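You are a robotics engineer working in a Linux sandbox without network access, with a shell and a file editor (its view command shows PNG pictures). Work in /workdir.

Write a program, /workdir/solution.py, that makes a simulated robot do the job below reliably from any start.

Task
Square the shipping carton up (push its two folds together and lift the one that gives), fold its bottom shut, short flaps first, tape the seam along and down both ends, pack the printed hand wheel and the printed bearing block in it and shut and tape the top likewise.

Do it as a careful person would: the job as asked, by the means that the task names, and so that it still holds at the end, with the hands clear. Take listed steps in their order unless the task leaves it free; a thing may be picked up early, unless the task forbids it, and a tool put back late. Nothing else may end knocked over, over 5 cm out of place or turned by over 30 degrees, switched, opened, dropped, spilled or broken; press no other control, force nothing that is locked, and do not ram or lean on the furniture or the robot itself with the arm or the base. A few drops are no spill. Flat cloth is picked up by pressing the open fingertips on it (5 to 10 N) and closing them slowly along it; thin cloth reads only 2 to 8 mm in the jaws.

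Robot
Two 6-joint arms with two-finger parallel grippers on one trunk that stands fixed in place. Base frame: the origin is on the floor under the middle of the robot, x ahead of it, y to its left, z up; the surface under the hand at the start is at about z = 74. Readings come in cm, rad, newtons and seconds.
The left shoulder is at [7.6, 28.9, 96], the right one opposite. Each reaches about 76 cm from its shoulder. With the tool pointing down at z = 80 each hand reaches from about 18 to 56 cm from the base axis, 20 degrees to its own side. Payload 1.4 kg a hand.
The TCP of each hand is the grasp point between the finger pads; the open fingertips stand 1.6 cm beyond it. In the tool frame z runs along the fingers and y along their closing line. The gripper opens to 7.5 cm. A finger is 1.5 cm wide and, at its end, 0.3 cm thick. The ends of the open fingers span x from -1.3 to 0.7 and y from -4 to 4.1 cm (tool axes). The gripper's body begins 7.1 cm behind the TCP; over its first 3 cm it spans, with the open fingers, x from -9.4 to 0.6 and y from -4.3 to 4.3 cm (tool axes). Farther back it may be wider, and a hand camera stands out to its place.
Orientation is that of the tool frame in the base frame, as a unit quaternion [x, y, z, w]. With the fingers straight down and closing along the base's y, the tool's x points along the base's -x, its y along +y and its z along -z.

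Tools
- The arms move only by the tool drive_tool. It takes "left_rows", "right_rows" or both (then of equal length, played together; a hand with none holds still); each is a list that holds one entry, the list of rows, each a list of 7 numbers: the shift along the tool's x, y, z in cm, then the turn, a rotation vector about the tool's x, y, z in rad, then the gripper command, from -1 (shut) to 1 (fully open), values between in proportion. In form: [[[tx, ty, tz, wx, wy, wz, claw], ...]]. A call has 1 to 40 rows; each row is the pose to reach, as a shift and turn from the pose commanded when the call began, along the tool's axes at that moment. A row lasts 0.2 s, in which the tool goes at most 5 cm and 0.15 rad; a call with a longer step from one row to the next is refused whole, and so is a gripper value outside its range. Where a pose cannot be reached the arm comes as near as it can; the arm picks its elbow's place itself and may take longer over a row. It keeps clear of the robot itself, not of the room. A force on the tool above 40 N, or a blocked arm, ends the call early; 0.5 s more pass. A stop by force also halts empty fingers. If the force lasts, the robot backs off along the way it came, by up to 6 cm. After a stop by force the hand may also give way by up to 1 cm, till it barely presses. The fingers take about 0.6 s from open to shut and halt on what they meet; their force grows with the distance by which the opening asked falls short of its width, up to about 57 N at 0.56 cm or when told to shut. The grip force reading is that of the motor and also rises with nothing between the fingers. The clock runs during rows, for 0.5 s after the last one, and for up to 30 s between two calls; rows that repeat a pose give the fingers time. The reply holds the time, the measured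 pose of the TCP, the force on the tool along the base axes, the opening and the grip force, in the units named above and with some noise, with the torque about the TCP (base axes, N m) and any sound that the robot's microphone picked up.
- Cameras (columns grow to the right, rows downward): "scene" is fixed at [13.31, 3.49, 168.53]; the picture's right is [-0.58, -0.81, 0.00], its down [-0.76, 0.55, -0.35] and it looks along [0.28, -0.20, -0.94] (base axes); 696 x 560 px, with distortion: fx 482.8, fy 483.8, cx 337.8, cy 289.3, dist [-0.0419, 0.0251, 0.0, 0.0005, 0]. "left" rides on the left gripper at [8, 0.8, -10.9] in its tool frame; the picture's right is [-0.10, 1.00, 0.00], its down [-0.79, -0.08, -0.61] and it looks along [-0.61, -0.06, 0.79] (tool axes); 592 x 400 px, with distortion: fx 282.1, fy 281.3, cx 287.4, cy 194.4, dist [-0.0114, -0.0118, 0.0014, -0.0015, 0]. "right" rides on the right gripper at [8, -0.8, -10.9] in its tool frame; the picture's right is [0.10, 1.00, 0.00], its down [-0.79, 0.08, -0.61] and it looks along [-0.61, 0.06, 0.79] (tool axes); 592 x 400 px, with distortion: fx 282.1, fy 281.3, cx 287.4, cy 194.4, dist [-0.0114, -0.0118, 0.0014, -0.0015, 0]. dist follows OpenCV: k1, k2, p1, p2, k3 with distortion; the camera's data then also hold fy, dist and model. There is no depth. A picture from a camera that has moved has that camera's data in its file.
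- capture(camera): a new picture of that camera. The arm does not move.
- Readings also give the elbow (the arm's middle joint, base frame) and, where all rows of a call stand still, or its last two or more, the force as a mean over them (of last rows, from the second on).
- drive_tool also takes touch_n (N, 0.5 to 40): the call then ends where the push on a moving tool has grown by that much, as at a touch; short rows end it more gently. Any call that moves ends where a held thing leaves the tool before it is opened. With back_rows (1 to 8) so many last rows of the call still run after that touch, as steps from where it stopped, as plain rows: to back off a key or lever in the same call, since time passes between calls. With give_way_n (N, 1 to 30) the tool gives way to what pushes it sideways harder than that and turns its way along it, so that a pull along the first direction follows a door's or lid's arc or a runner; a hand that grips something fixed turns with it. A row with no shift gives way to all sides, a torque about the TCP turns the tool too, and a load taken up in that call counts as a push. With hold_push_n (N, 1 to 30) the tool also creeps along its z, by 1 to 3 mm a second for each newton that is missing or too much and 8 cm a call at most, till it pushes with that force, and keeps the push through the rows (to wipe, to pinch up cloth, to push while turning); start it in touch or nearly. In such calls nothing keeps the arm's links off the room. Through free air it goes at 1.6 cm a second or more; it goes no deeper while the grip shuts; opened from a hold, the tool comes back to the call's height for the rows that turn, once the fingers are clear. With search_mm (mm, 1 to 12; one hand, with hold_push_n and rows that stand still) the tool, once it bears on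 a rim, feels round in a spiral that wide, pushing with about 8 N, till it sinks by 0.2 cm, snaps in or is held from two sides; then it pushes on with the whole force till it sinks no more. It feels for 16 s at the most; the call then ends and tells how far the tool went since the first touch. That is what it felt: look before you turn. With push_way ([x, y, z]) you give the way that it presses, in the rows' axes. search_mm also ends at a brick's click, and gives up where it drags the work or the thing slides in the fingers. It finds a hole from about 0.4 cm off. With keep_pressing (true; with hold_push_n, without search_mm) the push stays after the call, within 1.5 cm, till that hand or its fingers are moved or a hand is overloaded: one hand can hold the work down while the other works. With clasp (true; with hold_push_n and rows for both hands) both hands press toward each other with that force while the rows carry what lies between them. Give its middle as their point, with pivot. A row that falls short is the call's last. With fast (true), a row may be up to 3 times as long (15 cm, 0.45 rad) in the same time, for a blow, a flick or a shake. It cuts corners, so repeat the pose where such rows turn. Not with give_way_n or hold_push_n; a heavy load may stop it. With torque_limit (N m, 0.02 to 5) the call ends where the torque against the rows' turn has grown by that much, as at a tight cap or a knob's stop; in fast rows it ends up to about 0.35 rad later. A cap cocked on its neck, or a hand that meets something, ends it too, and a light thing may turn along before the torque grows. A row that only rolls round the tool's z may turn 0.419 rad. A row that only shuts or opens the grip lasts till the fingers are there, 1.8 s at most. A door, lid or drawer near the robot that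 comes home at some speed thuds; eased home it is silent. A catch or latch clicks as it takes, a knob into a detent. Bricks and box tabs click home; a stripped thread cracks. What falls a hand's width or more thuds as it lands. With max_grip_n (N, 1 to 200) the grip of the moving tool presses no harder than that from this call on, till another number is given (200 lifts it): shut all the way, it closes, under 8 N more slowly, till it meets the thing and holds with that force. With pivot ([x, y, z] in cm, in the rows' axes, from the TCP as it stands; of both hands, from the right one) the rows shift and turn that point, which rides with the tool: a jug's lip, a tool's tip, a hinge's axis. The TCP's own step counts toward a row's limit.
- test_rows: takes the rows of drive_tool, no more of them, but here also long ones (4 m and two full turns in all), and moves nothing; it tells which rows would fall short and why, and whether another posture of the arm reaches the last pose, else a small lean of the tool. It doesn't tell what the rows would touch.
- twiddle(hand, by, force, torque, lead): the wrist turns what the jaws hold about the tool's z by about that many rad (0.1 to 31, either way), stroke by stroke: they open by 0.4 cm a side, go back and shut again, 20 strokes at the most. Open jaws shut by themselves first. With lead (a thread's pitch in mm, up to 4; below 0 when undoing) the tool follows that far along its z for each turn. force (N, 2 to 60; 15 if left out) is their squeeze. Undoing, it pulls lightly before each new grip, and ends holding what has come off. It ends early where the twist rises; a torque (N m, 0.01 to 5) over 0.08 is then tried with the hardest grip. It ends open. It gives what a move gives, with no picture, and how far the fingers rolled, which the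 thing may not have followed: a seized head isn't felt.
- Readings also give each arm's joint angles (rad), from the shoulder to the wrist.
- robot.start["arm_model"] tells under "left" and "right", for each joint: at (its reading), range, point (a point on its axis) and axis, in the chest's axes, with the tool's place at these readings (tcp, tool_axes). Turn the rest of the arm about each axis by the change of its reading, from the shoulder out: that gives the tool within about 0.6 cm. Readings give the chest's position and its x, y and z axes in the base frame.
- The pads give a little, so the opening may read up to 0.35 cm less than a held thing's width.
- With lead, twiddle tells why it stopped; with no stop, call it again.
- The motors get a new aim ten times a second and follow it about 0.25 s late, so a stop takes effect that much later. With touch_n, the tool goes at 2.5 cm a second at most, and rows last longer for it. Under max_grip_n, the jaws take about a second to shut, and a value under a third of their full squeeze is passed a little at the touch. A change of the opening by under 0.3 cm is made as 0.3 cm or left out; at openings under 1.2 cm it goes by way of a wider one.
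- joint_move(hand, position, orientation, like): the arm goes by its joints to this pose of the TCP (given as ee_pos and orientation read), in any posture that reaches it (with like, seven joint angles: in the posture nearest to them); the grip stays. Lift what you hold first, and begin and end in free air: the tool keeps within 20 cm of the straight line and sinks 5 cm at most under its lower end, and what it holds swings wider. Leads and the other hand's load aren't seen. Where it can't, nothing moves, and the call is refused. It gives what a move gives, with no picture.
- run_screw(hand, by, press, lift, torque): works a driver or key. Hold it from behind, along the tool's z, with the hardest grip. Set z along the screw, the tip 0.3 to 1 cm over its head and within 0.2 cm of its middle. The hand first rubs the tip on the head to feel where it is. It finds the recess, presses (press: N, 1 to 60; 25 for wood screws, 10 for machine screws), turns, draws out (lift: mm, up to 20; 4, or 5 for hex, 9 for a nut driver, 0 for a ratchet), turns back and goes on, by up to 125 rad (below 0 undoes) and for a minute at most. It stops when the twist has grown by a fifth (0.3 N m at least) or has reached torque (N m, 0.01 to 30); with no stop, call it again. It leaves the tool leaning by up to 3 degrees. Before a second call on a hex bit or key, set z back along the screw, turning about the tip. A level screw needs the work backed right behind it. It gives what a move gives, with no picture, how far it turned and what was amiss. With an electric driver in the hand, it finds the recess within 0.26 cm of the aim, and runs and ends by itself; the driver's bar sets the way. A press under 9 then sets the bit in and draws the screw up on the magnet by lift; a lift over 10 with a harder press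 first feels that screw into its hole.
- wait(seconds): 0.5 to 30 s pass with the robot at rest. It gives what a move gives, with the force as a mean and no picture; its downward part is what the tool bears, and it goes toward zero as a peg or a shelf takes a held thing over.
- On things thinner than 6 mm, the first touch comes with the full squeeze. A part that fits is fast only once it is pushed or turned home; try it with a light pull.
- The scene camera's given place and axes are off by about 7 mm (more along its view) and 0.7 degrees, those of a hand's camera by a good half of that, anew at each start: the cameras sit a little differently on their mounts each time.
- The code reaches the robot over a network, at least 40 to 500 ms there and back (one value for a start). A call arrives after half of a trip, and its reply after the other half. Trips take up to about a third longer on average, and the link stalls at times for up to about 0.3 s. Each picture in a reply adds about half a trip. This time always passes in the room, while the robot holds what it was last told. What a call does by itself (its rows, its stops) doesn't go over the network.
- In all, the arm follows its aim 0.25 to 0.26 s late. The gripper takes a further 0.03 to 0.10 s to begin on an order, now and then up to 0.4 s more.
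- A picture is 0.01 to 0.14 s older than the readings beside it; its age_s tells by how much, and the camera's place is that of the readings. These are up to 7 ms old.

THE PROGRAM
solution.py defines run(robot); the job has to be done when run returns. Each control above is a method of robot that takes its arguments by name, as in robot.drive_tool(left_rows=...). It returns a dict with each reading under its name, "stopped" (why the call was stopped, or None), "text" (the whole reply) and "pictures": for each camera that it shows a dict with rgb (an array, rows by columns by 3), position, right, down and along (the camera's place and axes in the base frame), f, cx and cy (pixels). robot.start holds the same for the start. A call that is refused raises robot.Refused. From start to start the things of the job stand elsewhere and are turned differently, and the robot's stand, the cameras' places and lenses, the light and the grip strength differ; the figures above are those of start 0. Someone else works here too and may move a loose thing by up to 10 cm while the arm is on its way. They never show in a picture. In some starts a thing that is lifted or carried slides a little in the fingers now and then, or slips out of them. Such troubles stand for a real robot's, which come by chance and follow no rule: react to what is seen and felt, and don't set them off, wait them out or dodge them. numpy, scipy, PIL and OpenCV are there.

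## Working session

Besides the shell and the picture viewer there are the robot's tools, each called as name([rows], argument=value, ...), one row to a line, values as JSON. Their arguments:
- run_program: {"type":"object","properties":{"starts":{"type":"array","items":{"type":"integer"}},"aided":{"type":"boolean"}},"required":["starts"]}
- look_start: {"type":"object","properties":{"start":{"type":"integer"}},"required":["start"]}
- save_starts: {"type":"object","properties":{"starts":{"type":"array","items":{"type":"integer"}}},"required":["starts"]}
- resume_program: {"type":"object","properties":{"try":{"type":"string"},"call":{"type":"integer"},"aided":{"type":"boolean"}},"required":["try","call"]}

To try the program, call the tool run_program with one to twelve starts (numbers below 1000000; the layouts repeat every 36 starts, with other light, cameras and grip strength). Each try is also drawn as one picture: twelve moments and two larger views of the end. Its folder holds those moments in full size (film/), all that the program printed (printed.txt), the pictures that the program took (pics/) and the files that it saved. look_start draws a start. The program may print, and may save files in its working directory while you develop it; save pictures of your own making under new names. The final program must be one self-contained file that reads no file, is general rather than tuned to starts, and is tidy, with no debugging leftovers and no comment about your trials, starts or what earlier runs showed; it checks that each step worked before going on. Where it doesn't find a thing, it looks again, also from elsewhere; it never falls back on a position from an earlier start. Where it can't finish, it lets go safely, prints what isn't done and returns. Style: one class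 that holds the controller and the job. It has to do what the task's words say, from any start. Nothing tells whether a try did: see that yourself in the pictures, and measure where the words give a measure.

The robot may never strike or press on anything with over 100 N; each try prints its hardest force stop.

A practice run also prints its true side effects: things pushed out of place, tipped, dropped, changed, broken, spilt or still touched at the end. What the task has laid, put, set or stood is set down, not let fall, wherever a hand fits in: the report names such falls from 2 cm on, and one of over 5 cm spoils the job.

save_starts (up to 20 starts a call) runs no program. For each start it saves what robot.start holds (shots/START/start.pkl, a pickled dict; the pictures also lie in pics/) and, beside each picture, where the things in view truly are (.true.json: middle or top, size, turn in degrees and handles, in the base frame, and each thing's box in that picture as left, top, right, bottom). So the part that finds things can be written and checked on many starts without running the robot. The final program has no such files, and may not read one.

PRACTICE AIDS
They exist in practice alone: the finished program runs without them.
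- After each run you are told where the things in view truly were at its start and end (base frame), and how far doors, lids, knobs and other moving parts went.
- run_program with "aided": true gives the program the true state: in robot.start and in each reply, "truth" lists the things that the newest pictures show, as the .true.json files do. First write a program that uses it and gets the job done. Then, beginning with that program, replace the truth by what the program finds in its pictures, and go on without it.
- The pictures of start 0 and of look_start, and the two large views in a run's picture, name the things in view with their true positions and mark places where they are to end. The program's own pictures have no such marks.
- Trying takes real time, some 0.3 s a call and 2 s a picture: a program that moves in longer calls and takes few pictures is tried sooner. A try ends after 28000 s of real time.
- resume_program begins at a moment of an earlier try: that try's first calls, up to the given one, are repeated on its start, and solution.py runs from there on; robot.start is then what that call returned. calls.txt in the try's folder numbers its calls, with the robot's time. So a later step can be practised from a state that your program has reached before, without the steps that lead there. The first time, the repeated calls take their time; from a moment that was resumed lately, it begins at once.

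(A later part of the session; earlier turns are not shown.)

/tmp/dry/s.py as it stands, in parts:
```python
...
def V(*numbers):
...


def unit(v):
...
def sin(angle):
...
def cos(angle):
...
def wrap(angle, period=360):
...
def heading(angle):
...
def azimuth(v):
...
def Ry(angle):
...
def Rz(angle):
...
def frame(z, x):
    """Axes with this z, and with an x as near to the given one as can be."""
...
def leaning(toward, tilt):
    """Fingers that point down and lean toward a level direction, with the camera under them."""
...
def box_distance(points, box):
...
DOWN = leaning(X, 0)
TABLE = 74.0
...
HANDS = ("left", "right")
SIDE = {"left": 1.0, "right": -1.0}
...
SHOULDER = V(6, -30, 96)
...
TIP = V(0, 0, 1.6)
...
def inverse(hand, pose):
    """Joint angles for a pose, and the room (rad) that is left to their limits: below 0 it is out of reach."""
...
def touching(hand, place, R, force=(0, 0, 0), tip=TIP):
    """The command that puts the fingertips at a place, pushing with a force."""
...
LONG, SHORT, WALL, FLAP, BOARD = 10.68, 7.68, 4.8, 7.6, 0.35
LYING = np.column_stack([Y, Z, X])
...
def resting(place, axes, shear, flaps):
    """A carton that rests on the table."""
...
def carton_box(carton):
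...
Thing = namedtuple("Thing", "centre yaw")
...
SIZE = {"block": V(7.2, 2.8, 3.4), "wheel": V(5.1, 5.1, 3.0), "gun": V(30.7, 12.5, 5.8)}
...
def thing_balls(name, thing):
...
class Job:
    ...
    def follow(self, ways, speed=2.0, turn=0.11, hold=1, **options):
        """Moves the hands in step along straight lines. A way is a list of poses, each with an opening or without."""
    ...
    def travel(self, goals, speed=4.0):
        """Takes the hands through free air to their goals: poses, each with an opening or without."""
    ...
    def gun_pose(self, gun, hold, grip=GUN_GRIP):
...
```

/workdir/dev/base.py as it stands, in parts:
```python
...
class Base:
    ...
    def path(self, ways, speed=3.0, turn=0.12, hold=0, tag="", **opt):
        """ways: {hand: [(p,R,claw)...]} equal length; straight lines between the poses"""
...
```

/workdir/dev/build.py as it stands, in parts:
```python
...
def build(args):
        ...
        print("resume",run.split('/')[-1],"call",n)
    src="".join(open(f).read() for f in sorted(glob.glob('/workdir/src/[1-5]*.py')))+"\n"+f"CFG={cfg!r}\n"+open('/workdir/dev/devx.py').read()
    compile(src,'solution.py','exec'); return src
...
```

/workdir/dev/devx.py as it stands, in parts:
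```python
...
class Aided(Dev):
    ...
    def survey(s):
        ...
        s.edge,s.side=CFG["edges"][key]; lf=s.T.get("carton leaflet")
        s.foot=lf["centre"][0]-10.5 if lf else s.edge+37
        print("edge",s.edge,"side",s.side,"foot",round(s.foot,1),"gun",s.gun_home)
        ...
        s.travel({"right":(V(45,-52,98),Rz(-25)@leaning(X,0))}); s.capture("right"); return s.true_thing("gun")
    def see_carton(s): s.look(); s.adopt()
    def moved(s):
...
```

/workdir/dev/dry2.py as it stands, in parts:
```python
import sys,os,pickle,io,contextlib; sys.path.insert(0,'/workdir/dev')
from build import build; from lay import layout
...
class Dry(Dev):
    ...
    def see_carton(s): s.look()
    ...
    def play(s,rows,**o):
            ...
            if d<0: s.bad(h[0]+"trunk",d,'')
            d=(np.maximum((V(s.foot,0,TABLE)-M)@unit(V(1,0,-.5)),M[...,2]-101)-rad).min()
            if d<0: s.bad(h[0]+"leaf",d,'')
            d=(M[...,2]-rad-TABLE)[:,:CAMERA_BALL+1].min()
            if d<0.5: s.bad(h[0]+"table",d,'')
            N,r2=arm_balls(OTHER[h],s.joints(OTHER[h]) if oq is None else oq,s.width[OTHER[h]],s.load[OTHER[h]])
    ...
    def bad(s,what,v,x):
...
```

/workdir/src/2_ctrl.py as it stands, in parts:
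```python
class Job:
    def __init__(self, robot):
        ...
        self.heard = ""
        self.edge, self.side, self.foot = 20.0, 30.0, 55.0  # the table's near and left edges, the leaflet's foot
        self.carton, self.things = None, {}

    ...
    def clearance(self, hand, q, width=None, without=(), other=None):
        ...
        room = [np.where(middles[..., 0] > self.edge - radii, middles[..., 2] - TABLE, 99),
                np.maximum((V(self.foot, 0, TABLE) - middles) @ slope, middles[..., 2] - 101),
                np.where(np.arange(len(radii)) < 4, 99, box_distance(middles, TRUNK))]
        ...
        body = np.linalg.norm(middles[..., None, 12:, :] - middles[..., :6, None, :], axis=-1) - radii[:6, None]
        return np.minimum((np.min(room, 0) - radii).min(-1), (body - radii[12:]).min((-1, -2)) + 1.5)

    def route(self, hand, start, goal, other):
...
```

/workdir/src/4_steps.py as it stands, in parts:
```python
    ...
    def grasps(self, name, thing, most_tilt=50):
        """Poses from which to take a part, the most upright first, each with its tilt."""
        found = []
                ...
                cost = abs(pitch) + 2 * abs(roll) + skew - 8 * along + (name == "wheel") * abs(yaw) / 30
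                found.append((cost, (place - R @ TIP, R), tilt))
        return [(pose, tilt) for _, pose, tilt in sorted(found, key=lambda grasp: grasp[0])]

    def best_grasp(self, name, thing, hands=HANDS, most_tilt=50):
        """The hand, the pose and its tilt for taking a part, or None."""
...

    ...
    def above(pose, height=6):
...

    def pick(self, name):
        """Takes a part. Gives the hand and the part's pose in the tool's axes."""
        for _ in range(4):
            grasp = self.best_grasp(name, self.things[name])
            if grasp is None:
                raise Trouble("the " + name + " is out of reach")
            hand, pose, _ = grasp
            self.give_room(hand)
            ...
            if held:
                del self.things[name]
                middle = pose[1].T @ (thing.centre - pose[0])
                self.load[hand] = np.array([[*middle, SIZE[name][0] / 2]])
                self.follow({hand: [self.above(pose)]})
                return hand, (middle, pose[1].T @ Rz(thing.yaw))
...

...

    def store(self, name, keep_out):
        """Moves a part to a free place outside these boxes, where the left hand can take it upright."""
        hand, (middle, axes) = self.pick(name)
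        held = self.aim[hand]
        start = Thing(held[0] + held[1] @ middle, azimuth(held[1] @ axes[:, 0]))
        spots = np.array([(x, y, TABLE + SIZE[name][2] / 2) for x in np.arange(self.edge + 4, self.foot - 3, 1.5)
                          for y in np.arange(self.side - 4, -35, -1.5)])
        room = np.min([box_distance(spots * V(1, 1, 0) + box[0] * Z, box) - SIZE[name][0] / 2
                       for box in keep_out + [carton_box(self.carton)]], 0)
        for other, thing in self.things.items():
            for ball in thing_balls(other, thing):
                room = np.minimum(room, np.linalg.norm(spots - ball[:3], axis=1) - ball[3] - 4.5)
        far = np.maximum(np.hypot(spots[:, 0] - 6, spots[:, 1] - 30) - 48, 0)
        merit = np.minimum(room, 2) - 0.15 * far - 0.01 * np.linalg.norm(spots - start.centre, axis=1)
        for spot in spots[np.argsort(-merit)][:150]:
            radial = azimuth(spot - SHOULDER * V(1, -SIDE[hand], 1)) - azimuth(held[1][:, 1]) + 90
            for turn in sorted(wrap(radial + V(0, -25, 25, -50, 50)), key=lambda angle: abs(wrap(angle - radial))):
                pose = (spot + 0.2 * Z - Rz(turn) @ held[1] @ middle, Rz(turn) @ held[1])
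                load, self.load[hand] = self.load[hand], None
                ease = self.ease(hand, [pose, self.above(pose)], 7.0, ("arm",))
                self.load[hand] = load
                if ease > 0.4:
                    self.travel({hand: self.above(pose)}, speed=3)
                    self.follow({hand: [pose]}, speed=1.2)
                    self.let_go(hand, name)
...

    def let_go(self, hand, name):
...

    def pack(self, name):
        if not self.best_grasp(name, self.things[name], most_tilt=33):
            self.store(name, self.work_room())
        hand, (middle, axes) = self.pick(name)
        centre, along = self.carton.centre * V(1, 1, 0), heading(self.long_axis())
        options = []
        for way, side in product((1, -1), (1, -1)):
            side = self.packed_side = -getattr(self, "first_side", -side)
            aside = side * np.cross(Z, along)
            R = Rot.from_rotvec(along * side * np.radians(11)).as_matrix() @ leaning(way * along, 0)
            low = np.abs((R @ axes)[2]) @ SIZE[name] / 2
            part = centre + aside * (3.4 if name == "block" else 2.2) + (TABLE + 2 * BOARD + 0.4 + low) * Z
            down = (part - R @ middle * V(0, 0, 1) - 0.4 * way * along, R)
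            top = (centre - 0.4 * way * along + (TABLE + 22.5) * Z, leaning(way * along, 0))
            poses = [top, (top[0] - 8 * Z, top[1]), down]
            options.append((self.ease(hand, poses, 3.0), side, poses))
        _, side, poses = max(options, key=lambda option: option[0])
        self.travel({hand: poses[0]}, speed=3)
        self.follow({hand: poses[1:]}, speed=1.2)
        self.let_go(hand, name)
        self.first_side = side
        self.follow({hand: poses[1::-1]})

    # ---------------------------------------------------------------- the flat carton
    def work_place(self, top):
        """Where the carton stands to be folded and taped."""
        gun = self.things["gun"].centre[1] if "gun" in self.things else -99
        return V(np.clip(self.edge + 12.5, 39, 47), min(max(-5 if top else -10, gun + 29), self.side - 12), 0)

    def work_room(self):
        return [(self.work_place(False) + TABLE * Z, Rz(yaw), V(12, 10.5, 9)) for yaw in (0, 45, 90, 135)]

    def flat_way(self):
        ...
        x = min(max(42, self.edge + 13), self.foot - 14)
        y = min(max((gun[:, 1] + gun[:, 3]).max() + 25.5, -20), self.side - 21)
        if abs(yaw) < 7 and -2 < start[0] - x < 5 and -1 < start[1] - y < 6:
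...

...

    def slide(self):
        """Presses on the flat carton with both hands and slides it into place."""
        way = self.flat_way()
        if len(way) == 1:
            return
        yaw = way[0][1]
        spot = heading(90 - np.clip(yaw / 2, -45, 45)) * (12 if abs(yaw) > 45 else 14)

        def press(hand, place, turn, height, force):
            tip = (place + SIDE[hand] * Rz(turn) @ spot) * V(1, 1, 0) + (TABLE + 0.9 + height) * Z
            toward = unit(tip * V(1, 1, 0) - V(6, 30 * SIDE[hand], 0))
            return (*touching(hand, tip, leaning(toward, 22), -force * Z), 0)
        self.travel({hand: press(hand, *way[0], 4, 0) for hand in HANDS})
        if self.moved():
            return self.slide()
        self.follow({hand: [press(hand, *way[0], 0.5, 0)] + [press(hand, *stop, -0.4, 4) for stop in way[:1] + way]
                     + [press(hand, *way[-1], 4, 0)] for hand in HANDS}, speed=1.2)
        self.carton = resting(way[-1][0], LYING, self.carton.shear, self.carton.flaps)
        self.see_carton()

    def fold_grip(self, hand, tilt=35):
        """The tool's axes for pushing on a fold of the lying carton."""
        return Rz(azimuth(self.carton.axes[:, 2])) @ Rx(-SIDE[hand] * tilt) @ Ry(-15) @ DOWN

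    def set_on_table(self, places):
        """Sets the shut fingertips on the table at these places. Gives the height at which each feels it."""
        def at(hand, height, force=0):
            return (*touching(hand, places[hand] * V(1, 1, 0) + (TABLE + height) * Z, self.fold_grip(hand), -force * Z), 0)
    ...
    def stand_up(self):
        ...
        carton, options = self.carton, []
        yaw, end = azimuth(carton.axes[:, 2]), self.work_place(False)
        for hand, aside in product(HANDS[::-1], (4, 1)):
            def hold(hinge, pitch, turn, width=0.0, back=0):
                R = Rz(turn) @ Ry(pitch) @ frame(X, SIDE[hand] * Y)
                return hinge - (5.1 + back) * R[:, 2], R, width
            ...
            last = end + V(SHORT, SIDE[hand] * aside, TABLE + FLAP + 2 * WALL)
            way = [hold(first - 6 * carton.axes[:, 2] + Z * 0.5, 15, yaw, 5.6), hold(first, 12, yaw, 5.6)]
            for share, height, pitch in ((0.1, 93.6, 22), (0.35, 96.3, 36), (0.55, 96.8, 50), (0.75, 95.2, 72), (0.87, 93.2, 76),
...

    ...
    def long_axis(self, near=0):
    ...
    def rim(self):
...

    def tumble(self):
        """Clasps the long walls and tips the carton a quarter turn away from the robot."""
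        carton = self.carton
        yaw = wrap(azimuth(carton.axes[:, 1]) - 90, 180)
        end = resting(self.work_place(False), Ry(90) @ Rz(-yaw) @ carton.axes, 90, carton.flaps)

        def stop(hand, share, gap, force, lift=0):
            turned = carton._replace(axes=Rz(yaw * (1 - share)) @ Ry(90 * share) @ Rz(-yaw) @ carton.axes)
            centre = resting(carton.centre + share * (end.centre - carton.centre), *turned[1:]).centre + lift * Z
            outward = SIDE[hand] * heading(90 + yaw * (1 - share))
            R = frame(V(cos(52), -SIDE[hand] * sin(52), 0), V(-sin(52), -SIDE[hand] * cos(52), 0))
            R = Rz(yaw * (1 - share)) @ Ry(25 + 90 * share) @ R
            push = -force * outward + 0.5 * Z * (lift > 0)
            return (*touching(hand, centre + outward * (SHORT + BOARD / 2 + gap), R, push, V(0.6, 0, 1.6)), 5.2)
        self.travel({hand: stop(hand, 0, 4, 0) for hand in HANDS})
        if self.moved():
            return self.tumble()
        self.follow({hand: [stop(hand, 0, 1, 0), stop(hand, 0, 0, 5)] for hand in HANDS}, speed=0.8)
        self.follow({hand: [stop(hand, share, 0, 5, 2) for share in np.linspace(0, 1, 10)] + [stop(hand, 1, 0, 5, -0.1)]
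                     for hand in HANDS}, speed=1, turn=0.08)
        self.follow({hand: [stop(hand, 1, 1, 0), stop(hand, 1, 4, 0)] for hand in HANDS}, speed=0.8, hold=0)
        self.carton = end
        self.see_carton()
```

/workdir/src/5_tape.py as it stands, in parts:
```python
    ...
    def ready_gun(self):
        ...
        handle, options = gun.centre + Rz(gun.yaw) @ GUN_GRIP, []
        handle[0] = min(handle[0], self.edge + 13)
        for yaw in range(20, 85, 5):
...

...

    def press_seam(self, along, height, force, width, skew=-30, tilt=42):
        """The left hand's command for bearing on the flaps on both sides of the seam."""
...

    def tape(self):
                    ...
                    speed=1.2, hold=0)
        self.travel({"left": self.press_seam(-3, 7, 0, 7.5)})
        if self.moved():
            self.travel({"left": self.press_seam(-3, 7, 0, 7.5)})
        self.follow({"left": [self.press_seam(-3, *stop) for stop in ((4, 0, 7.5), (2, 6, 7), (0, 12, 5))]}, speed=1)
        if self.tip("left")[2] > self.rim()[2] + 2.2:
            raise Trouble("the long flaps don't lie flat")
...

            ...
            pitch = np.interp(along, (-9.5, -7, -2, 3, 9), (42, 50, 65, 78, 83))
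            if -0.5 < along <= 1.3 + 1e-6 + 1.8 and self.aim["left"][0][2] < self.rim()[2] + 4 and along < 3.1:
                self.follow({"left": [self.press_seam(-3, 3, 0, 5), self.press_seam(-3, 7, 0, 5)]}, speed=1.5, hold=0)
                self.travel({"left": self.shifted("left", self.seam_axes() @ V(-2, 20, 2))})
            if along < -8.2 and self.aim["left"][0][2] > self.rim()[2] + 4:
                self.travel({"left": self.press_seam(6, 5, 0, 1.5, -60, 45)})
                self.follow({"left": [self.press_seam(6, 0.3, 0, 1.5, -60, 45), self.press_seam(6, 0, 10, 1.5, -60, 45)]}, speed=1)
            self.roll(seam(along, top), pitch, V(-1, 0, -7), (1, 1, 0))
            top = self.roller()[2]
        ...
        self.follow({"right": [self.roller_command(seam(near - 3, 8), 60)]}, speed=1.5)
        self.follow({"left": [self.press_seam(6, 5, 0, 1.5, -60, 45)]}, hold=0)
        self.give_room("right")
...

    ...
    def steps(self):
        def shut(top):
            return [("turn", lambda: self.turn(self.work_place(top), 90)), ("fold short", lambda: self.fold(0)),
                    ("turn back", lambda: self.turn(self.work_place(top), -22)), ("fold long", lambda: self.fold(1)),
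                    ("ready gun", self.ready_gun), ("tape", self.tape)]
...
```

```bash
cd /workdir; export OMP_NUM_THREADS=1 OPENBLAS_NUM_THREADS=1; cat > dev/ed.py <<'E'
import re
def sub(f,a,b,n=1):
    f='/workdir/'+f; s=open(f).read(); assert s.count(a)>=1,(f,a); open(f,'w').write(s.replace(a,b) if n==0 else s.replace(a,b,n))
def meth(f,name,new):
    """replace a method (with its decorator) by new text"""
    f='/workdir/'+f; s=open(f).read()
    m=re.search(r"^(    @\w+\n)?    def "+name+r"\(.*?(?=^    def |^    @|^    # ----|^class |^def |\Z)",s,re.S|re.M); assert m,(f,name)
    open(f,'w').write(s[:m.start()]+(new.strip('\n')+"\n\n" if new.strip() else "")+s[m.end():])
E
cat > /tmp/p.py <<'E'
import sys; sys.path.insert(0,'/workdir/dev'); from ed import *
f='src/4_steps.py'
meth(f,'best_grasp','''
    def best_grasp(self, name, spot=None, most_tilt=50):
        """The hand and the pose for taking a part, so that it can also be set down at the spot; or None."""
        thing, best = self.things[name], (0, None)
        for pose, hand in product(self.grasps(name, thing, most_tilt), HANDS):
            if inverse(hand, pose)[1] > 0.02:
                ease = self.ease(hand, [pose, self.above(pose)], 7.5, (name, "arm"))
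                if spot is not None and ease > best[0]:
                    ease = min(ease, self.placing(hand, name, pose, thing.centre, spot)[0])
                best = max(best, (ease, (hand, pose)), key=lambda option: option[0])
                if ease >= 0.7:
                    break
        return best[1]

    def placing(self, hand, name, pose, middle, spot):
        """Ease, pose and turn for setting a part that is held in this pose down at a spot."""
        radial = azimuth(spot - SHOULDER * V(1, -SIDE[hand], 1)) - azimuth(pose[1][:, 1]) + 90
        options = []
        for off in (0, -25, 25, -50, 50):
            turn = Rz(radial + off)
            down = (spot + 0.2 * Z + turn @ (pose[0] - middle), turn @ pose[1])
            options.append((self.ease(hand, [down, self.above(down)], 7, (name, "arm")) - abs(off) / 500, down, radial + off))
        return max(options, key=lambda option: option[0])
''')
sub(f,'found.append((cost, (place - R @ TIP, R), tilt))','found.append((cost, (place - R @ TIP, R)))')
sub(f,'return [(pose, tilt) for _, pose, tilt in sorted(found, key=lambda grasp: grasp[0])]','return [pose for _, pose in sorted(found, key=lambda grasp: grasp[0])]')
sub(f,', the most upright first, each with its tilt.',', the most upright first.')
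sub(f,'def pick(self, name):','def pick(self, name, spot=None):')
sub(f,'grasp = self.best_grasp(name, self.things[name])','grasp = self.best_grasp(name, spot)')
sub(f,'hand, pose, _ = grasp','hand, pose = grasp')
sub(f,'''                del self.things[name]
                middle = pose[1].T @ (thing.centre - pose[0])
                self.load[hand] = np.array([[*middle, SIZE[name][0] / 2]])
''','''                del self.things[name]
                middle = pose[1].T @ (thing.centre - pose[0])
                self.load[hand] = np.array([[*middle, SIZE[name][0] / 2.5]])
''')
meth(f,'store','''
    def store(self, name, keep_out):
        """Moves a part to a free place outside these boxes, near to the left hand."""
        spots = np.array([(x, y, TABLE + SIZE[name][2] / 2) for x in np.arange(self.edge + 3.5, self.foot - 3.5, 1)
                          for y in np.arange(self.side - 3.5, -35, -1)])
        room = np.min([box_distance(spots * V(1, 1, 0) + box[0] * Z, box) - SIZE[name][0] / 2
                       for box in keep_out + [carton_box(self.carton)]], 0)
        for ball in np.vstack([thing_balls(other, thing) for other, thing in self.things.items() if other != name]):
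            room = np.minimum(room, np.linalg.norm(spots - ball[:3], axis=1) - ball[3] - 5)
        far = np.maximum(np.hypot(spots[:, 0] - 6, spots[:, 1] - 30) - 52, 0) + np.maximum(29 - spots[:, 0], 0)
        brink = np.maximum(5.5 - np.minimum(spots[:, 0] - self.edge, self.side - spots[:, 1]), 0)
        way = np.linalg.norm(spots - self.things[name].centre, axis=1)
        spot = spots[np.argmax(np.minimum(room, 2) - 0.25 * far - 0.3 * brink - 0.01 * way)]
        hand, (middle, axes) = self.pick(name, spot)
        held, load = self.aim[hand], self.load[hand]
        self.load[hand] = None
        _, pose, turn = self.placing(hand, name, held, held[0] + held[1] @ middle, spot)
        self.load[hand] = load
        self.travel({hand: self.above(pose)}, speed=3)
        self.follow({hand: [pose]}, speed=1.2)
        self.let_go(hand, name)
        self.things[name] = Thing(spot, azimuth(pose[1] @ axes[:, 0]))
        self.follow({hand: [self.above(pose)]}, hold=0)
''')
sub(f,"_, pose, turn = self.placing(hand, name, held, held[0] + held[1] @ middle, spot)","pose = self.placing(hand, name, held, held[0] + held[1] @ middle, spot)[1]")
sub(f,'''"""Ease, pose and turn for setting''','''"""Ease and pose for setting''')
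sub(f,"- abs(off) / 500, down, radial + off))","- abs(off) / 500, down))")
meth(f,'pack','''
    def pack(self, name):
        """Sets a part on the carton's floor, the block along one long wall and the wheel along the other."""
        if not self.best_grasp(name, most_tilt=33):
            self.store(name, self.work_room())
        hand, (middle, axes) = self.pick(name)
        centre, along = self.carton.centre * V(1, 1, 0), heading(self.long_axis())
        aside = np.cross(Z, along) * (-1 if name == "block" else 1)
        options = []
        for pitch in (0, 8, 15):
            R = leaning(along, pitch)
            tilted = Rot.from_rotvec(np.cross(aside, Z) * np.radians(11)).as_matrix() @ R
            height = TABLE + 2 * BOARD + 0.3 + np.abs((tilted @ axes)[2]) @ SIZE[name] / 2 - (tilted @ middle)[2]
            place = centre + (0.16 * pitch - 0.2) * along
            poses = [(place + (TABLE + 22) * Z, leaning(along, pitch + 12)), (place + (TABLE + 13) * Z, R),
                     (place + aside * (3.2 if name == "block" else 2.2) + height * Z, tilted)]
            options.append((self.ease(hand, poses, 3.0) - pitch / 100, poses))
        poses = max(options, key=lambda option: option[0])[1]
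        self.travel({hand: poses[0]}, speed=3)
        self.follow({hand: poses[1:]}, speed=1.2)
        self.let_go(hand, name)
        self.follow({hand: poses[1::-1]}, hold=0)
''')
sub(f,"+ 25.5, -20), self.side - 21)","+ 25.5, -26), self.side - 21)")
meth(f,'slide','''
    def slide(self):
        """Presses on the flat carton with both hands and slides it into place."""
        way = self.flat_way()
        if len(way) == 1:
            return
        yaw = way[0][1]
        spot = heading(90 - np.clip(yaw / 2, -45, 45)) * (12 if abs(yaw) > 45 else 15)

        def presses(hand, back, tilt):
            stops = [(way[0], 4, 0), (way[0], 0.5, 0), *[(stop, -0.4, 4) for stop in way], (way[-1], 4, 0)]
            poses = []
            for (place, turn), height, force in stops:
                tip = (place + Rz(turn) @ (SIDE[hand] * spot - back * X)) * V(1, 1, 0)
                R = leaning(unit(tip - V(6, 30 * SIDE[hand], 0)), tilt)
                poses.append((*touching(hand, tip + (TABLE + 0.9 + height) * Z, R, -force * Z), 0))
            return poses
        ways = {hand: max([(self.ease(hand, presses(hand, back, tilt), 0) - back / 30 - tilt / 300, presses(hand, back, tilt))
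                           for back, tilt in product((0, 4) if abs(yaw) < 45 else (0,), (15, 28, 40))],
                          key=lambda option: option[0])[1] for hand in HANDS}
        self.travel({hand: ways[hand][0] for hand in HANDS})
        if self.moved():
            return self.slide()
        self.follow({hand: ways[hand][1:] for hand in HANDS}, speed=1.2)
        self.carton = resting(way[-1][0], LYING, self.carton.shear, self.carton.flaps)
        self.see_carton()
''')
meth(f,'tumble','''
    def tumble(self):
        """Clasps the long walls and tips the carton a quarter turn away from the robot."""
        carton = self.carton
        yaw, last = wrap(azimuth(carton.axes[:, 1]) - 90, 180), abs(carton.axes[2, 2]) < 0.5
        end = V(np.clip(self.edge + 10, 39, 44), max(self.work_place(False)[1], -9), 0)
        end = self.pack_place() if last else end
        stops = [(0, 0, 4, 0, 0), (0, 0, 1, 0, 0), (0, 0, 0, 5, 0), (0, 0, 0, 5, 2)]
        stops += [(min(0.4 + 1.5 * f, 1), f, 0, 5, 2) for f in np.linspace(0, 1, 7)]
        stops += [(1, 1, 0, 5, -0.1), (1, 1, 1, 0, 0), (1, 1, 4, 0, 0)]

        def turned(moved, tipped):
            axes = Rz(yaw + moved * (-10 - yaw)) @ Ry(90 * tipped) @ Rz(-yaw) @ carton.axes
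            return resting(carton.centre + moved * (end - carton.centre), axes, 90, carton.flaps)

        def clasps(hand, pitch, slants):
            poses = []
            for moved, tipped, gap, force, lift in stops:
                slant, way = np.interp(tipped, (0, 1), slants), yaw + moved * (-10 - yaw)
                outward = SIDE[hand] * heading(90 + way)
                R = Rz(way) @ Ry(pitch + 90 * tipped) @ Rz(-SIDE[hand] * slant) @ frame(X, -SIDE[hand] * Y)
                place = turned(moved, tipped).centre + outward * (SHORT + BOARD / 2 + gap) + lift * Z
                poses.append((*touching(hand, place, R, 0.5 * Z * (lift > 0) - force * outward, V(0.6, 0, 1.6)), 5.2))
            return poses
        ways = {}
        for hand in HANDS:
            options = [clasps(hand, pitch, slants) for pitch in (25, 40, 10, 50) for slants in product((55, 45, 68), repeat=2)]
            ways[hand] = max(options, key=lambda poses: self.ease(hand, poses, 5.2))
        self.travel({hand: ways[hand][0] for hand in HANDS})
        if self.moved():
            return self.tumble()
        self.follow({hand: ways[hand][1:3] for hand in HANDS}, speed=0.8)
        self.follow({hand: ways[hand][3:-2] for hand in HANDS}, speed=1, turn=0.08)
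        self.follow({hand: ways[hand][-2:] for hand in HANDS}, speed=0.8, hold=0)
        self.carton = turned(1, 1)
        self.see_carton()

    def pack_place(self):
        x = np.clip(self.edge + 9.5, 36, 45)
        return V(x, max(self.work_place(False)[1], np.interp(x, (38, 45), (-10, -4))), 0)
''')
f='src/5_tape.py'
sub(f,"handle[0] = min(handle[0], self.edge + 13)","handle[0] = min(handle[0], max(self.edge + 11, 33))")
sub(f,'''("turn back", lambda: self.turn(self.work_place(top), -22))''','''("turn back", lambda: self.turn(self.work_place(top), self.work_yaw(top)))''')
sub('src/4_steps.py','''    def work_room(self):''','''    def work_yaw(self, top):
        return -21 if top else np.interp(self.work_place(top)[1], (-10, -4), (-20, -13))

    def work_room(self):''')
meth(f,'press_seam','''
    def press_seam(self, along, stops, skews):
        """The left hand's commands for bearing on both long flaps: one for each (height, force, opening)."""
        def commands(skew, tilt):
            R = leaning(heading(self.long_axis() + skew), tilt)
            return [(*touching("left", self.rim() + self.seam_axes() @ V(along, 0, BOARD / 2 + height), R, -force * Z,
                               V(0.6, 0, 1.6)), width) for height, force, width in stops]
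        return max((commands(*way) for way in product(skews, (42, 50, 58))), key=lambda poses: self.ease("left", poses))
''')
sub(f,'''        self.travel({"left": self.press_seam(-3, 7, 0, 7.5)})
        if self.moved():
            self.travel({"left": self.press_seam(-3, 7, 0, 7.5)})
        self.follow({"left": [self.press_seam(-3, *stop) for stop in ((4, 0, 7.5), (2, 6, 7), (0, 12, 5))]}, speed=1)
''','''        for _ in range(3):
            hold = self.press_seam(-3, ((7, 0, 7.5), (4, 0, 7.5), (2, 6, 7), (0, 12, 5)), (-25,))
            self.travel({"left": hold[0]})
            if not self.moved():
                break
        self.follow({"left": hold[1:]}, speed=1)
        anchor = self.press_seam(5, ((5, 0, 1.5), (0.3, 0, 1.5), (0, 10, 1.5)), (-60, -45))
''')
sub(f,'''[self.press_seam(-3, 3, 0, 5), self.press_seam(-3, 7, 0, 5)]''','''[hold[1][:2], hold[0][:2]]''')
sub(f,'''                self.travel({"left": self.press_seam(6, 5, 0, 1.5, -60, 45)})
                self.follow({"left": [self.press_seam(6, 0.3, 0, 1.5, -60, 45), self.press_seam(6, 0, 10, 1.5, -60, 45)]}, speed=1)
''','''                self.travel({"left": anchor[0]})
                self.follow({"left": anchor[1:]}, speed=1)
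''')
sub(f,'''[self.press_seam(6, 5, 0, 1.5, -60, 45)]''','''anchor[:1]''')
sub(f,'''            if -0.5 < along <= 1.3 + 1e-6 + 1.8 and self.aim["left"][0][2] < self.rim()[2] + 4 and along < 3.1:
''','''            if 0.9 <= along < 2.7:
''')
sub(f,'''            if along < -8.2 and self.aim["left"][0][2] > self.rim()[2] + 4:
''','''            if along < far - 2 * end + 4.2:
''')
E
python3 /tmp/p.py; time python3 dev/dry2.py
```

```text
0 w[34.  3.]>[32.  7.]r2 b[46.  3.]>[46.  8.]r2 DONE 22 calls 245 t 605.0 real 6 4stand :rtrunk=-0.33 9ready :rleaf=-0.63 21put gu:rleaf=-1.01
1 w[37.  8.]>[36. 10.]r2 b[39.  0.]>[46.  8.]r2 DONE 22 calls 247 t 616.8 real 6 4stand :rtrunk=-0.33 9ready :rleaf=-3.77 10tape:rleaf=-0.03 20tape:rleaf=-0.03 21put gu:rleaf=-4.16
2 b[36. 21.]>[32. 23.]r2 FAIL 14 pack wheel call 137: Trouble('the wheel is out of reach') @ <lambda>:1049 > pack:562 > store:43 > store:535 > pick:496 4stand :rtrunk=-0.33 9ready :rleaf=-2.64 12tumble:ltable=0.30 12tumble:rq6=-0.08 12tumble:rtable=-1.87
3 b[42.  3.]>[54.  6.]r2 w[31.  0.]>[32.  6.]r1 DONE 22 calls 246 t 615.1 real 5 4stand :rtrunk=-0.33
4 w[36. 18.]>[33. 18.]r2 b[45. 17.]>[52. 20.]r2 DONE 22 calls 247 t 672.2 real 6 4stand :rtrunk=-0.33 12tumble:rq4=-0.01 12tumble:ltable=0.30 12tumble:rtable=0.30
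5 w[30.  2.]>[30.  6.]r2 b[54. -5.]>[53.  6.]r2 DONE 22 calls 248 t 621.7 real 5 4stand :rtrunk=-0.33 9ready :rleaf=-1.07 21put gu:rleaf=-1.47
6 w[46.  1.]>[49.  7.]r2 b[37. -2.]>[34.  8.]r2 DONE 22 calls 248 t 618.3 real 6 9ready :rleaf=-1.12 13pack b:lqR=-0.01 14pack w:lqR=-0.01 21put gu:rleaf=-1.35
7 b[48.  9.]>[51. 12.]r2 DONE 22 calls 239 t 606.4 real 6 4stand :rtrunk=-0.33
8 b[44.  4.]>[36. 11.]r2 DONE 22 calls 238 t 592.9 real 5 12tumble:ltable=0.30 12tumble:rtable=0.30 13pack b:lqR=-0.01 14pack w:lqR=-0.01
9 b[46. 10.]>[52. 12.]r2 w[36.  9.]>[33. 11.]r2 DONE 22 calls 248 t 606.5 real 6 4stand :rtrunk=-0.33 9ready :rleaf=-0.31 21put gu:rleaf=-0.66
10 w[59.  1.]>[54. 10.]r5 DONE 22 calls 237 t 597.8 real 5 9ready :rleaf=-2.45 12tumble:rtable=0.30 13pack b:lqR=-0.03 14pack w:lqR=-0.03 20tape:arms=-0.13 21put gu:rleaf=-2.70
11 w[44.  3.]>[38.  7.]r2 b[67.  3.]>[54.  7.]r1 DONE 22 calls 248 t 625.3 real 5 4stand :rq4=-0.05 12tumble:ltable=0.30 12tumble:rtable=0.30 13pack b:lqR=-0.04 14pack w:lqR=-0.04 20tape:arms=-0.42
12  DONE 22 calls 231 t 589.0 real 5 9ready :rleaf=-0.59 12tumble:ltable=0.30 13pack b:lqR=-0.01 14pack w:lqR=-0.01 21put gu:rleaf=-0.94
13 b[54.  8.]>[54. 12.]r2 DONE 22 calls 238 t 602.9 real 6 4stand :rtrunk=-0.33 10tape:rq4=-1.74 10tape:jump=0.00
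14  DONE 22 calls 230 t 590.5 real 5 4stand :rtrunk=-0.33 12tumble:rtrunk=-1.08 12tumble:rq4=-0.09 12tumble:rtable=0.30 13pack b:lleaf=-0.06
15  DONE 22 calls 232 t 596.5 real 5 4stand :rtrunk=-0.33 9ready :rleaf=-3.99 21put gu:rleaf=-4.36
16 b[32.  2.]>[32.  7.]r1 DONE 22 calls 240 t 615.9 real 5 4stand :rtrunk=-0.33
17 w[38.  2.]>[32.  6.]r1 DONE 22 calls 241 t 613.4 real 5 4stand :rtrunk=-0.33 7turn b:rq4=-3.46 7turn b:jump=0.00 9ready :rleaf=-2.63 21put gu:rleaf=-2.84
18  DONE 22 calls 226 t 573.6 real 5 9ready :rleaf=-3.92 21put gu:rleaf=-4.29
19 w[46.  7.]>[50.  8.]r2 b[32. -2.]>[32.  8.]r3 DONE 22 calls 247 t 609.0 real 5 4stand :rtrunk=-0.33
20 b[36.  4.]>[62.  3.]r3 w[ 49. -10.]>[32.  5.]r-0 DONE 22 calls 247 t 621.8 real 5 4stand :rtrunk=-0.33
21 b[55. 13.]>[56. 18.]r3 w[32.  1.]>[30. 18.]r2 DONE 22 calls 245 t 604.6 real 6 4stand :rtrunk=-0.33
22  DONE 22 calls 231 t 591.2 real 4 4stand :rq4=-0.11 9ready :rleaf=-0.21 12tumble:rtable=0.30 13pack b:lqR=-0.06 14pack w:lqR=-0.06 20tape:arms=-0.56 21put gu:rleaf=-0.46
23  DONE 22 calls 229 t 581.2 real 5 4stand :rtrunk=-0.33
24 b[68. -1.]>[41. 11.]r3 DONE 22 calls 240 t 616.9 real 5 4stand :rq4=-0.01 9ready :rleaf=-1.78 12tumble:rtable=0.30 13pack b:lqR=-0.03 14pack w:lqR=-0.03 20tape:arms=-0.35 21put gu:rleaf=-2.03
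25 w[38.  5.]>[36.  8.]r2 DONE 22 calls 239 t 601.8 real 5 12tumble:ltable=0.30 12tumble:rtable=0.30 14pack w:lqR=-0.01
26 b[47. -2.]>[53.  6.]r2 w[34. -6.]>[32.  6.]r2 DONE 22 calls 239 t 601.8 real 5 4stand :rtrunk=-0.33
27 w[33.  9.]>[33. 13.]r2 DONE 22 calls 238 t 597.7 real 5 4stand :rtrunk=-0.33 9ready :rleaf=-0.45 21put gu:rleaf=-0.80
28 b[41. 10.]>[32. 12.]r2 DONE 22 calls 239 t 599.4 real 6 4stand :rtrunk=-0.33 20tape:rq4=-3.40 20tape:jump=0.00
29 b[43. 17.]>[43. 21.]r2 DONE 22 calls 238 t 601.7 real 5 4stand :rtrunk=-0.33
30 b[41.  3.]>[38. 11.]r2 DONE 22 calls 238 t 598.3 real 5 4stand :rtrunk=-0.14 9ready :rleaf=-1.22 13pack b:lqR=-0.01 14pack w:lqR=-0.01 21put gu:rleaf=-1.46
31 b[48.  8.]>[52. 14.]r2 DONE 22 calls 237 t 586.8 real 5 4stand :rtrunk=-0.33 7turn b:rq4=-3.46 7turn b:jump=0.00 12tumble:rtrunk=-1.08 12tumble:rq4=-0.09 12tumble:rtable=0.30
32 w[37.  5.]>[33.  8.]r2 DONE 22 calls 239 t 600.4 real 5 4stand :rtrunk=-0.33 9ready :rleaf=-2.63 21put gu:rleaf=-2.90
33  DONE 22 calls 232 t 594.1 real 7 4stand :rtrunk=-0.76 20tape:rleaf=-1.52
34 w[37.  2.]>[35.  7.]r2 b[55. -5.]>[52.  8.]r2 DONE 22 calls 247 t 618.0 real 5 9ready :rleaf=-0.85 12tumble:ltable=0.30 12tumble:rtable=0.30 13pack b:lqR=-0.01 14pack w:lqR=-0.01 21put gu:rleaf=-1.06
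35 w[50.  3.]>[52.  7.]r3 b[43.  2.]>[36.  8.]r2 DONE 22 calls 249 t 631.2 real 5 12tumble:ltable=0.30 12tumble:rtable=0.30 14pack w:lqR=-0.01
real	1m38.954s
user	3m4.415s
sys	0m1.600s
```

```bash
cd /workdir; export OMP_NUM_THREADS=1 OPENBLAS_NUM_THREADS=1; cat > /tmp/p.py <<'E'
import sys; sys.path.insert(0,'/workdir/dev'); from ed import *
f='src/4_steps.py'
sub(f,'''        gun = self.things["gun"].centre[1] if "gun" in self.things else -99
        return V(np.clip(self.edge + 12.5, 39, 47), min(max(-5 if top else -10, gun + 29), self.side - 12), 0)''',
'''        handle = self.gun_pose(self.gun_home, DOWN)[0]
        return V(np.clip(self.edge + 12.5, 39, 47), min(max(-5 if top else -10, handle[1] + 29), self.side - 12), 0)''')
sub(f,"for pitch in (0, 8, 15):","for pitch in (0, 8, 15, 21):")
sub(f,"np.interp(x, (38, 45), (-10, -4))","np.interp(x, (36, 45), (-9, -3))")
sub(f,"yaw, end = azimuth(carton.axes[:, 2]), self.work_place(False)\n        for hand, aside in product(HANDS[::-1], (4, 1)):","yaw, end = azimuth(carton.axes[:, 2]), np.minimum(self.work_place(False), V(45, 99, 0))\n        for hand, aside, steep in product(HANDS[::-1], (4, 1), (80, 74)):")
sub(f,"R = Rz(turn) @ Ry(pitch) @ frame(X, SIDE[hand] * Y)","R = Rz(turn) @ Ry(min(pitch, steep)) @ frame(X, SIDE[hand] * Y)")
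sub(f,"first - 6 * carton.axes[:, 2] + Z * 0.5, 15,","first - 5 * carton.axes[:, 2] + Z * 0.3, 18,")
sub(f,"hold(first, 12, yaw, 5.6)","hold(first, 14, yaw, 5.6)")
f='src/2_ctrl.py'
sub(f,'''np.maximum((V(self.foot, 0, TABLE) - middles) @ slope, middles[..., 2] - 101),''','''np.max([(V(self.foot, 0, TABLE) - middles) @ slope, middles[..., 2] - 101, middles[..., 1] - self.end], 0),''')
sub(f,'''        self.edge, self.side, self.foot = 20.0, 30.0, 55.0  # the table's near and left edges, the leaflet's foot
''','''        self.edge, self.side = 20.0, 30.0  # the table's near and left edges
        self.foot, self.end = 55.0, 30.0  # the leaflet's foot and its left end
''')
sub(f,'''        return np.minimum((np.min(room, 0) - radii).min(-1), (body - radii[12:]).min((-1, -2)) + 1.5)
''','''        stretch = np.hypot(middles[..., 10, 0] - 6, middles[..., 10, 1] - 30 * SIDE[hand]) * np.sign(
            (middles[..., 10, 0] - 6) * np.cos(q[..., 0]) - (SIDE[hand] * middles[..., 10, 1] - 30) * np.sin(q[..., 0]))
        return np.min([(np.min(room, 0) - radii).min(-1), (body - radii[12:]).min((-1, -2)) + 1.5, stretch - 8], 0)
''')
sub(f,'''        stretch = np.hypot(middles[..., 10, 0] - 6, middles[..., 10, 1] - 30 * SIDE[hand]) * np.sign(
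            (middles[..., 10, 0] - 6) * np.cos(q[..., 0]) - (SIDE[hand] * middles[..., 10, 1] - 30) * np.sin(q[..., 0]))
''','''        stretch = (middles[..., 10, 0] - 6) * np.cos(q[..., 0]) - (SIDE[hand] * middles[..., 10, 1] - 30) * np.sin(q[..., 0])
''')
sub('src/4_steps.py',"for x in np.arange(self.edge + 3.5, self.foot - 3.5, 1)\n                          for y in np.arange(self.side - 3.5, -35, -1)])","for x in np.arange(self.edge + 3.5, 62, 1)\n                          for y in np.arange(self.side - 3.5, -35, -1) if x < self.foot - 4 or y > self.end + 6])")
sub('dev/devx.py','''        s.foot=lf["centre"][0]-10.5 if lf else s.edge+37''','''        s.foot=lf["centre"][0]-10.5 if lf else s.edge+37; s.end=lf["centre"][1]+22 if lf else s.side-10''')
sub('dev/dry2.py','''    def see_carton''','''        s.end=lf["centre"][1]+22 if lf else s.side-10
    def see_carton''')
sub('dev/dry2.py','''d=(np.maximum((V(s.foot,0,TABLE)-M)@unit(V(1,0,-.5)),M[...,2]-101)-rad).min()''','''d=(np.max([(V(s.foot,0,TABLE)-M)@unit(V(1,0,-.5)),M[...,2]-101,M[...,1]-s.end,s.end-44-M[...,1]],0)-rad).min()''')
sub('dev/dry2.py','''            if m<0:
''','''            if m<-.5: print(s.tag,[(t.name,t.lineno) for t in traceback.extract_stack()[-5:-1]],np.degrees(Q[max(i-3,0):i+3]).round())
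            if m<0:
''')
sub('dev/dry2.py','if d<0.5: s.bad(h[0]+"table"','if d<0.2: s.bad(h[0]+"table"')
E
python3 /tmp/p.py; python3 dev/dry2.py 13 17 28 31 2 22 14
```

```text
13 b[54.  8.]>[54. 12.]r2 DONE 22 calls 239 t 601.2 real 5 
17 w[38.  2.]>[32.  6.]r1 DONE 22 calls 243 t 624.2 real 5 
28 b[41. 10.]>[32. 12.]r2 DONE 22 calls 242 t 617.3 real 6 
31 b[48.  8.]>[52. 14.]r2 DONE 22 calls 238 t 591.7 real 6 12tumble:rtrunk=-1.08 12tumble:rq4=-0.09
2 b[36. 21.]>[32. 23.]r2 DONE 22 calls 239 t 619.8 real 6 12tumble:rq4=-0.02 20tape:rleaf=-0.35
22  DONE 22 calls 239 t 600.1 real 5 20tape:arms=-0.56
14  DONE 22 calls 230 t 585.9 real 6 12tumble:rtrunk=-1.08 12tumble:rq4=-0.09
```

```bash
cd /workdir; sed -i 's/x = np.clip(self.edge + 9.5, 36, 45)/x = np.clip(self.edge + 9.5, 38.5, 45)/; s/np.interp(x, (36, 45), (-9, -3))/np.interp(x, (38, 45), (-8, -3))/' src/4_steps.py; python3 dev/build.py
```

```text
(no output)
```

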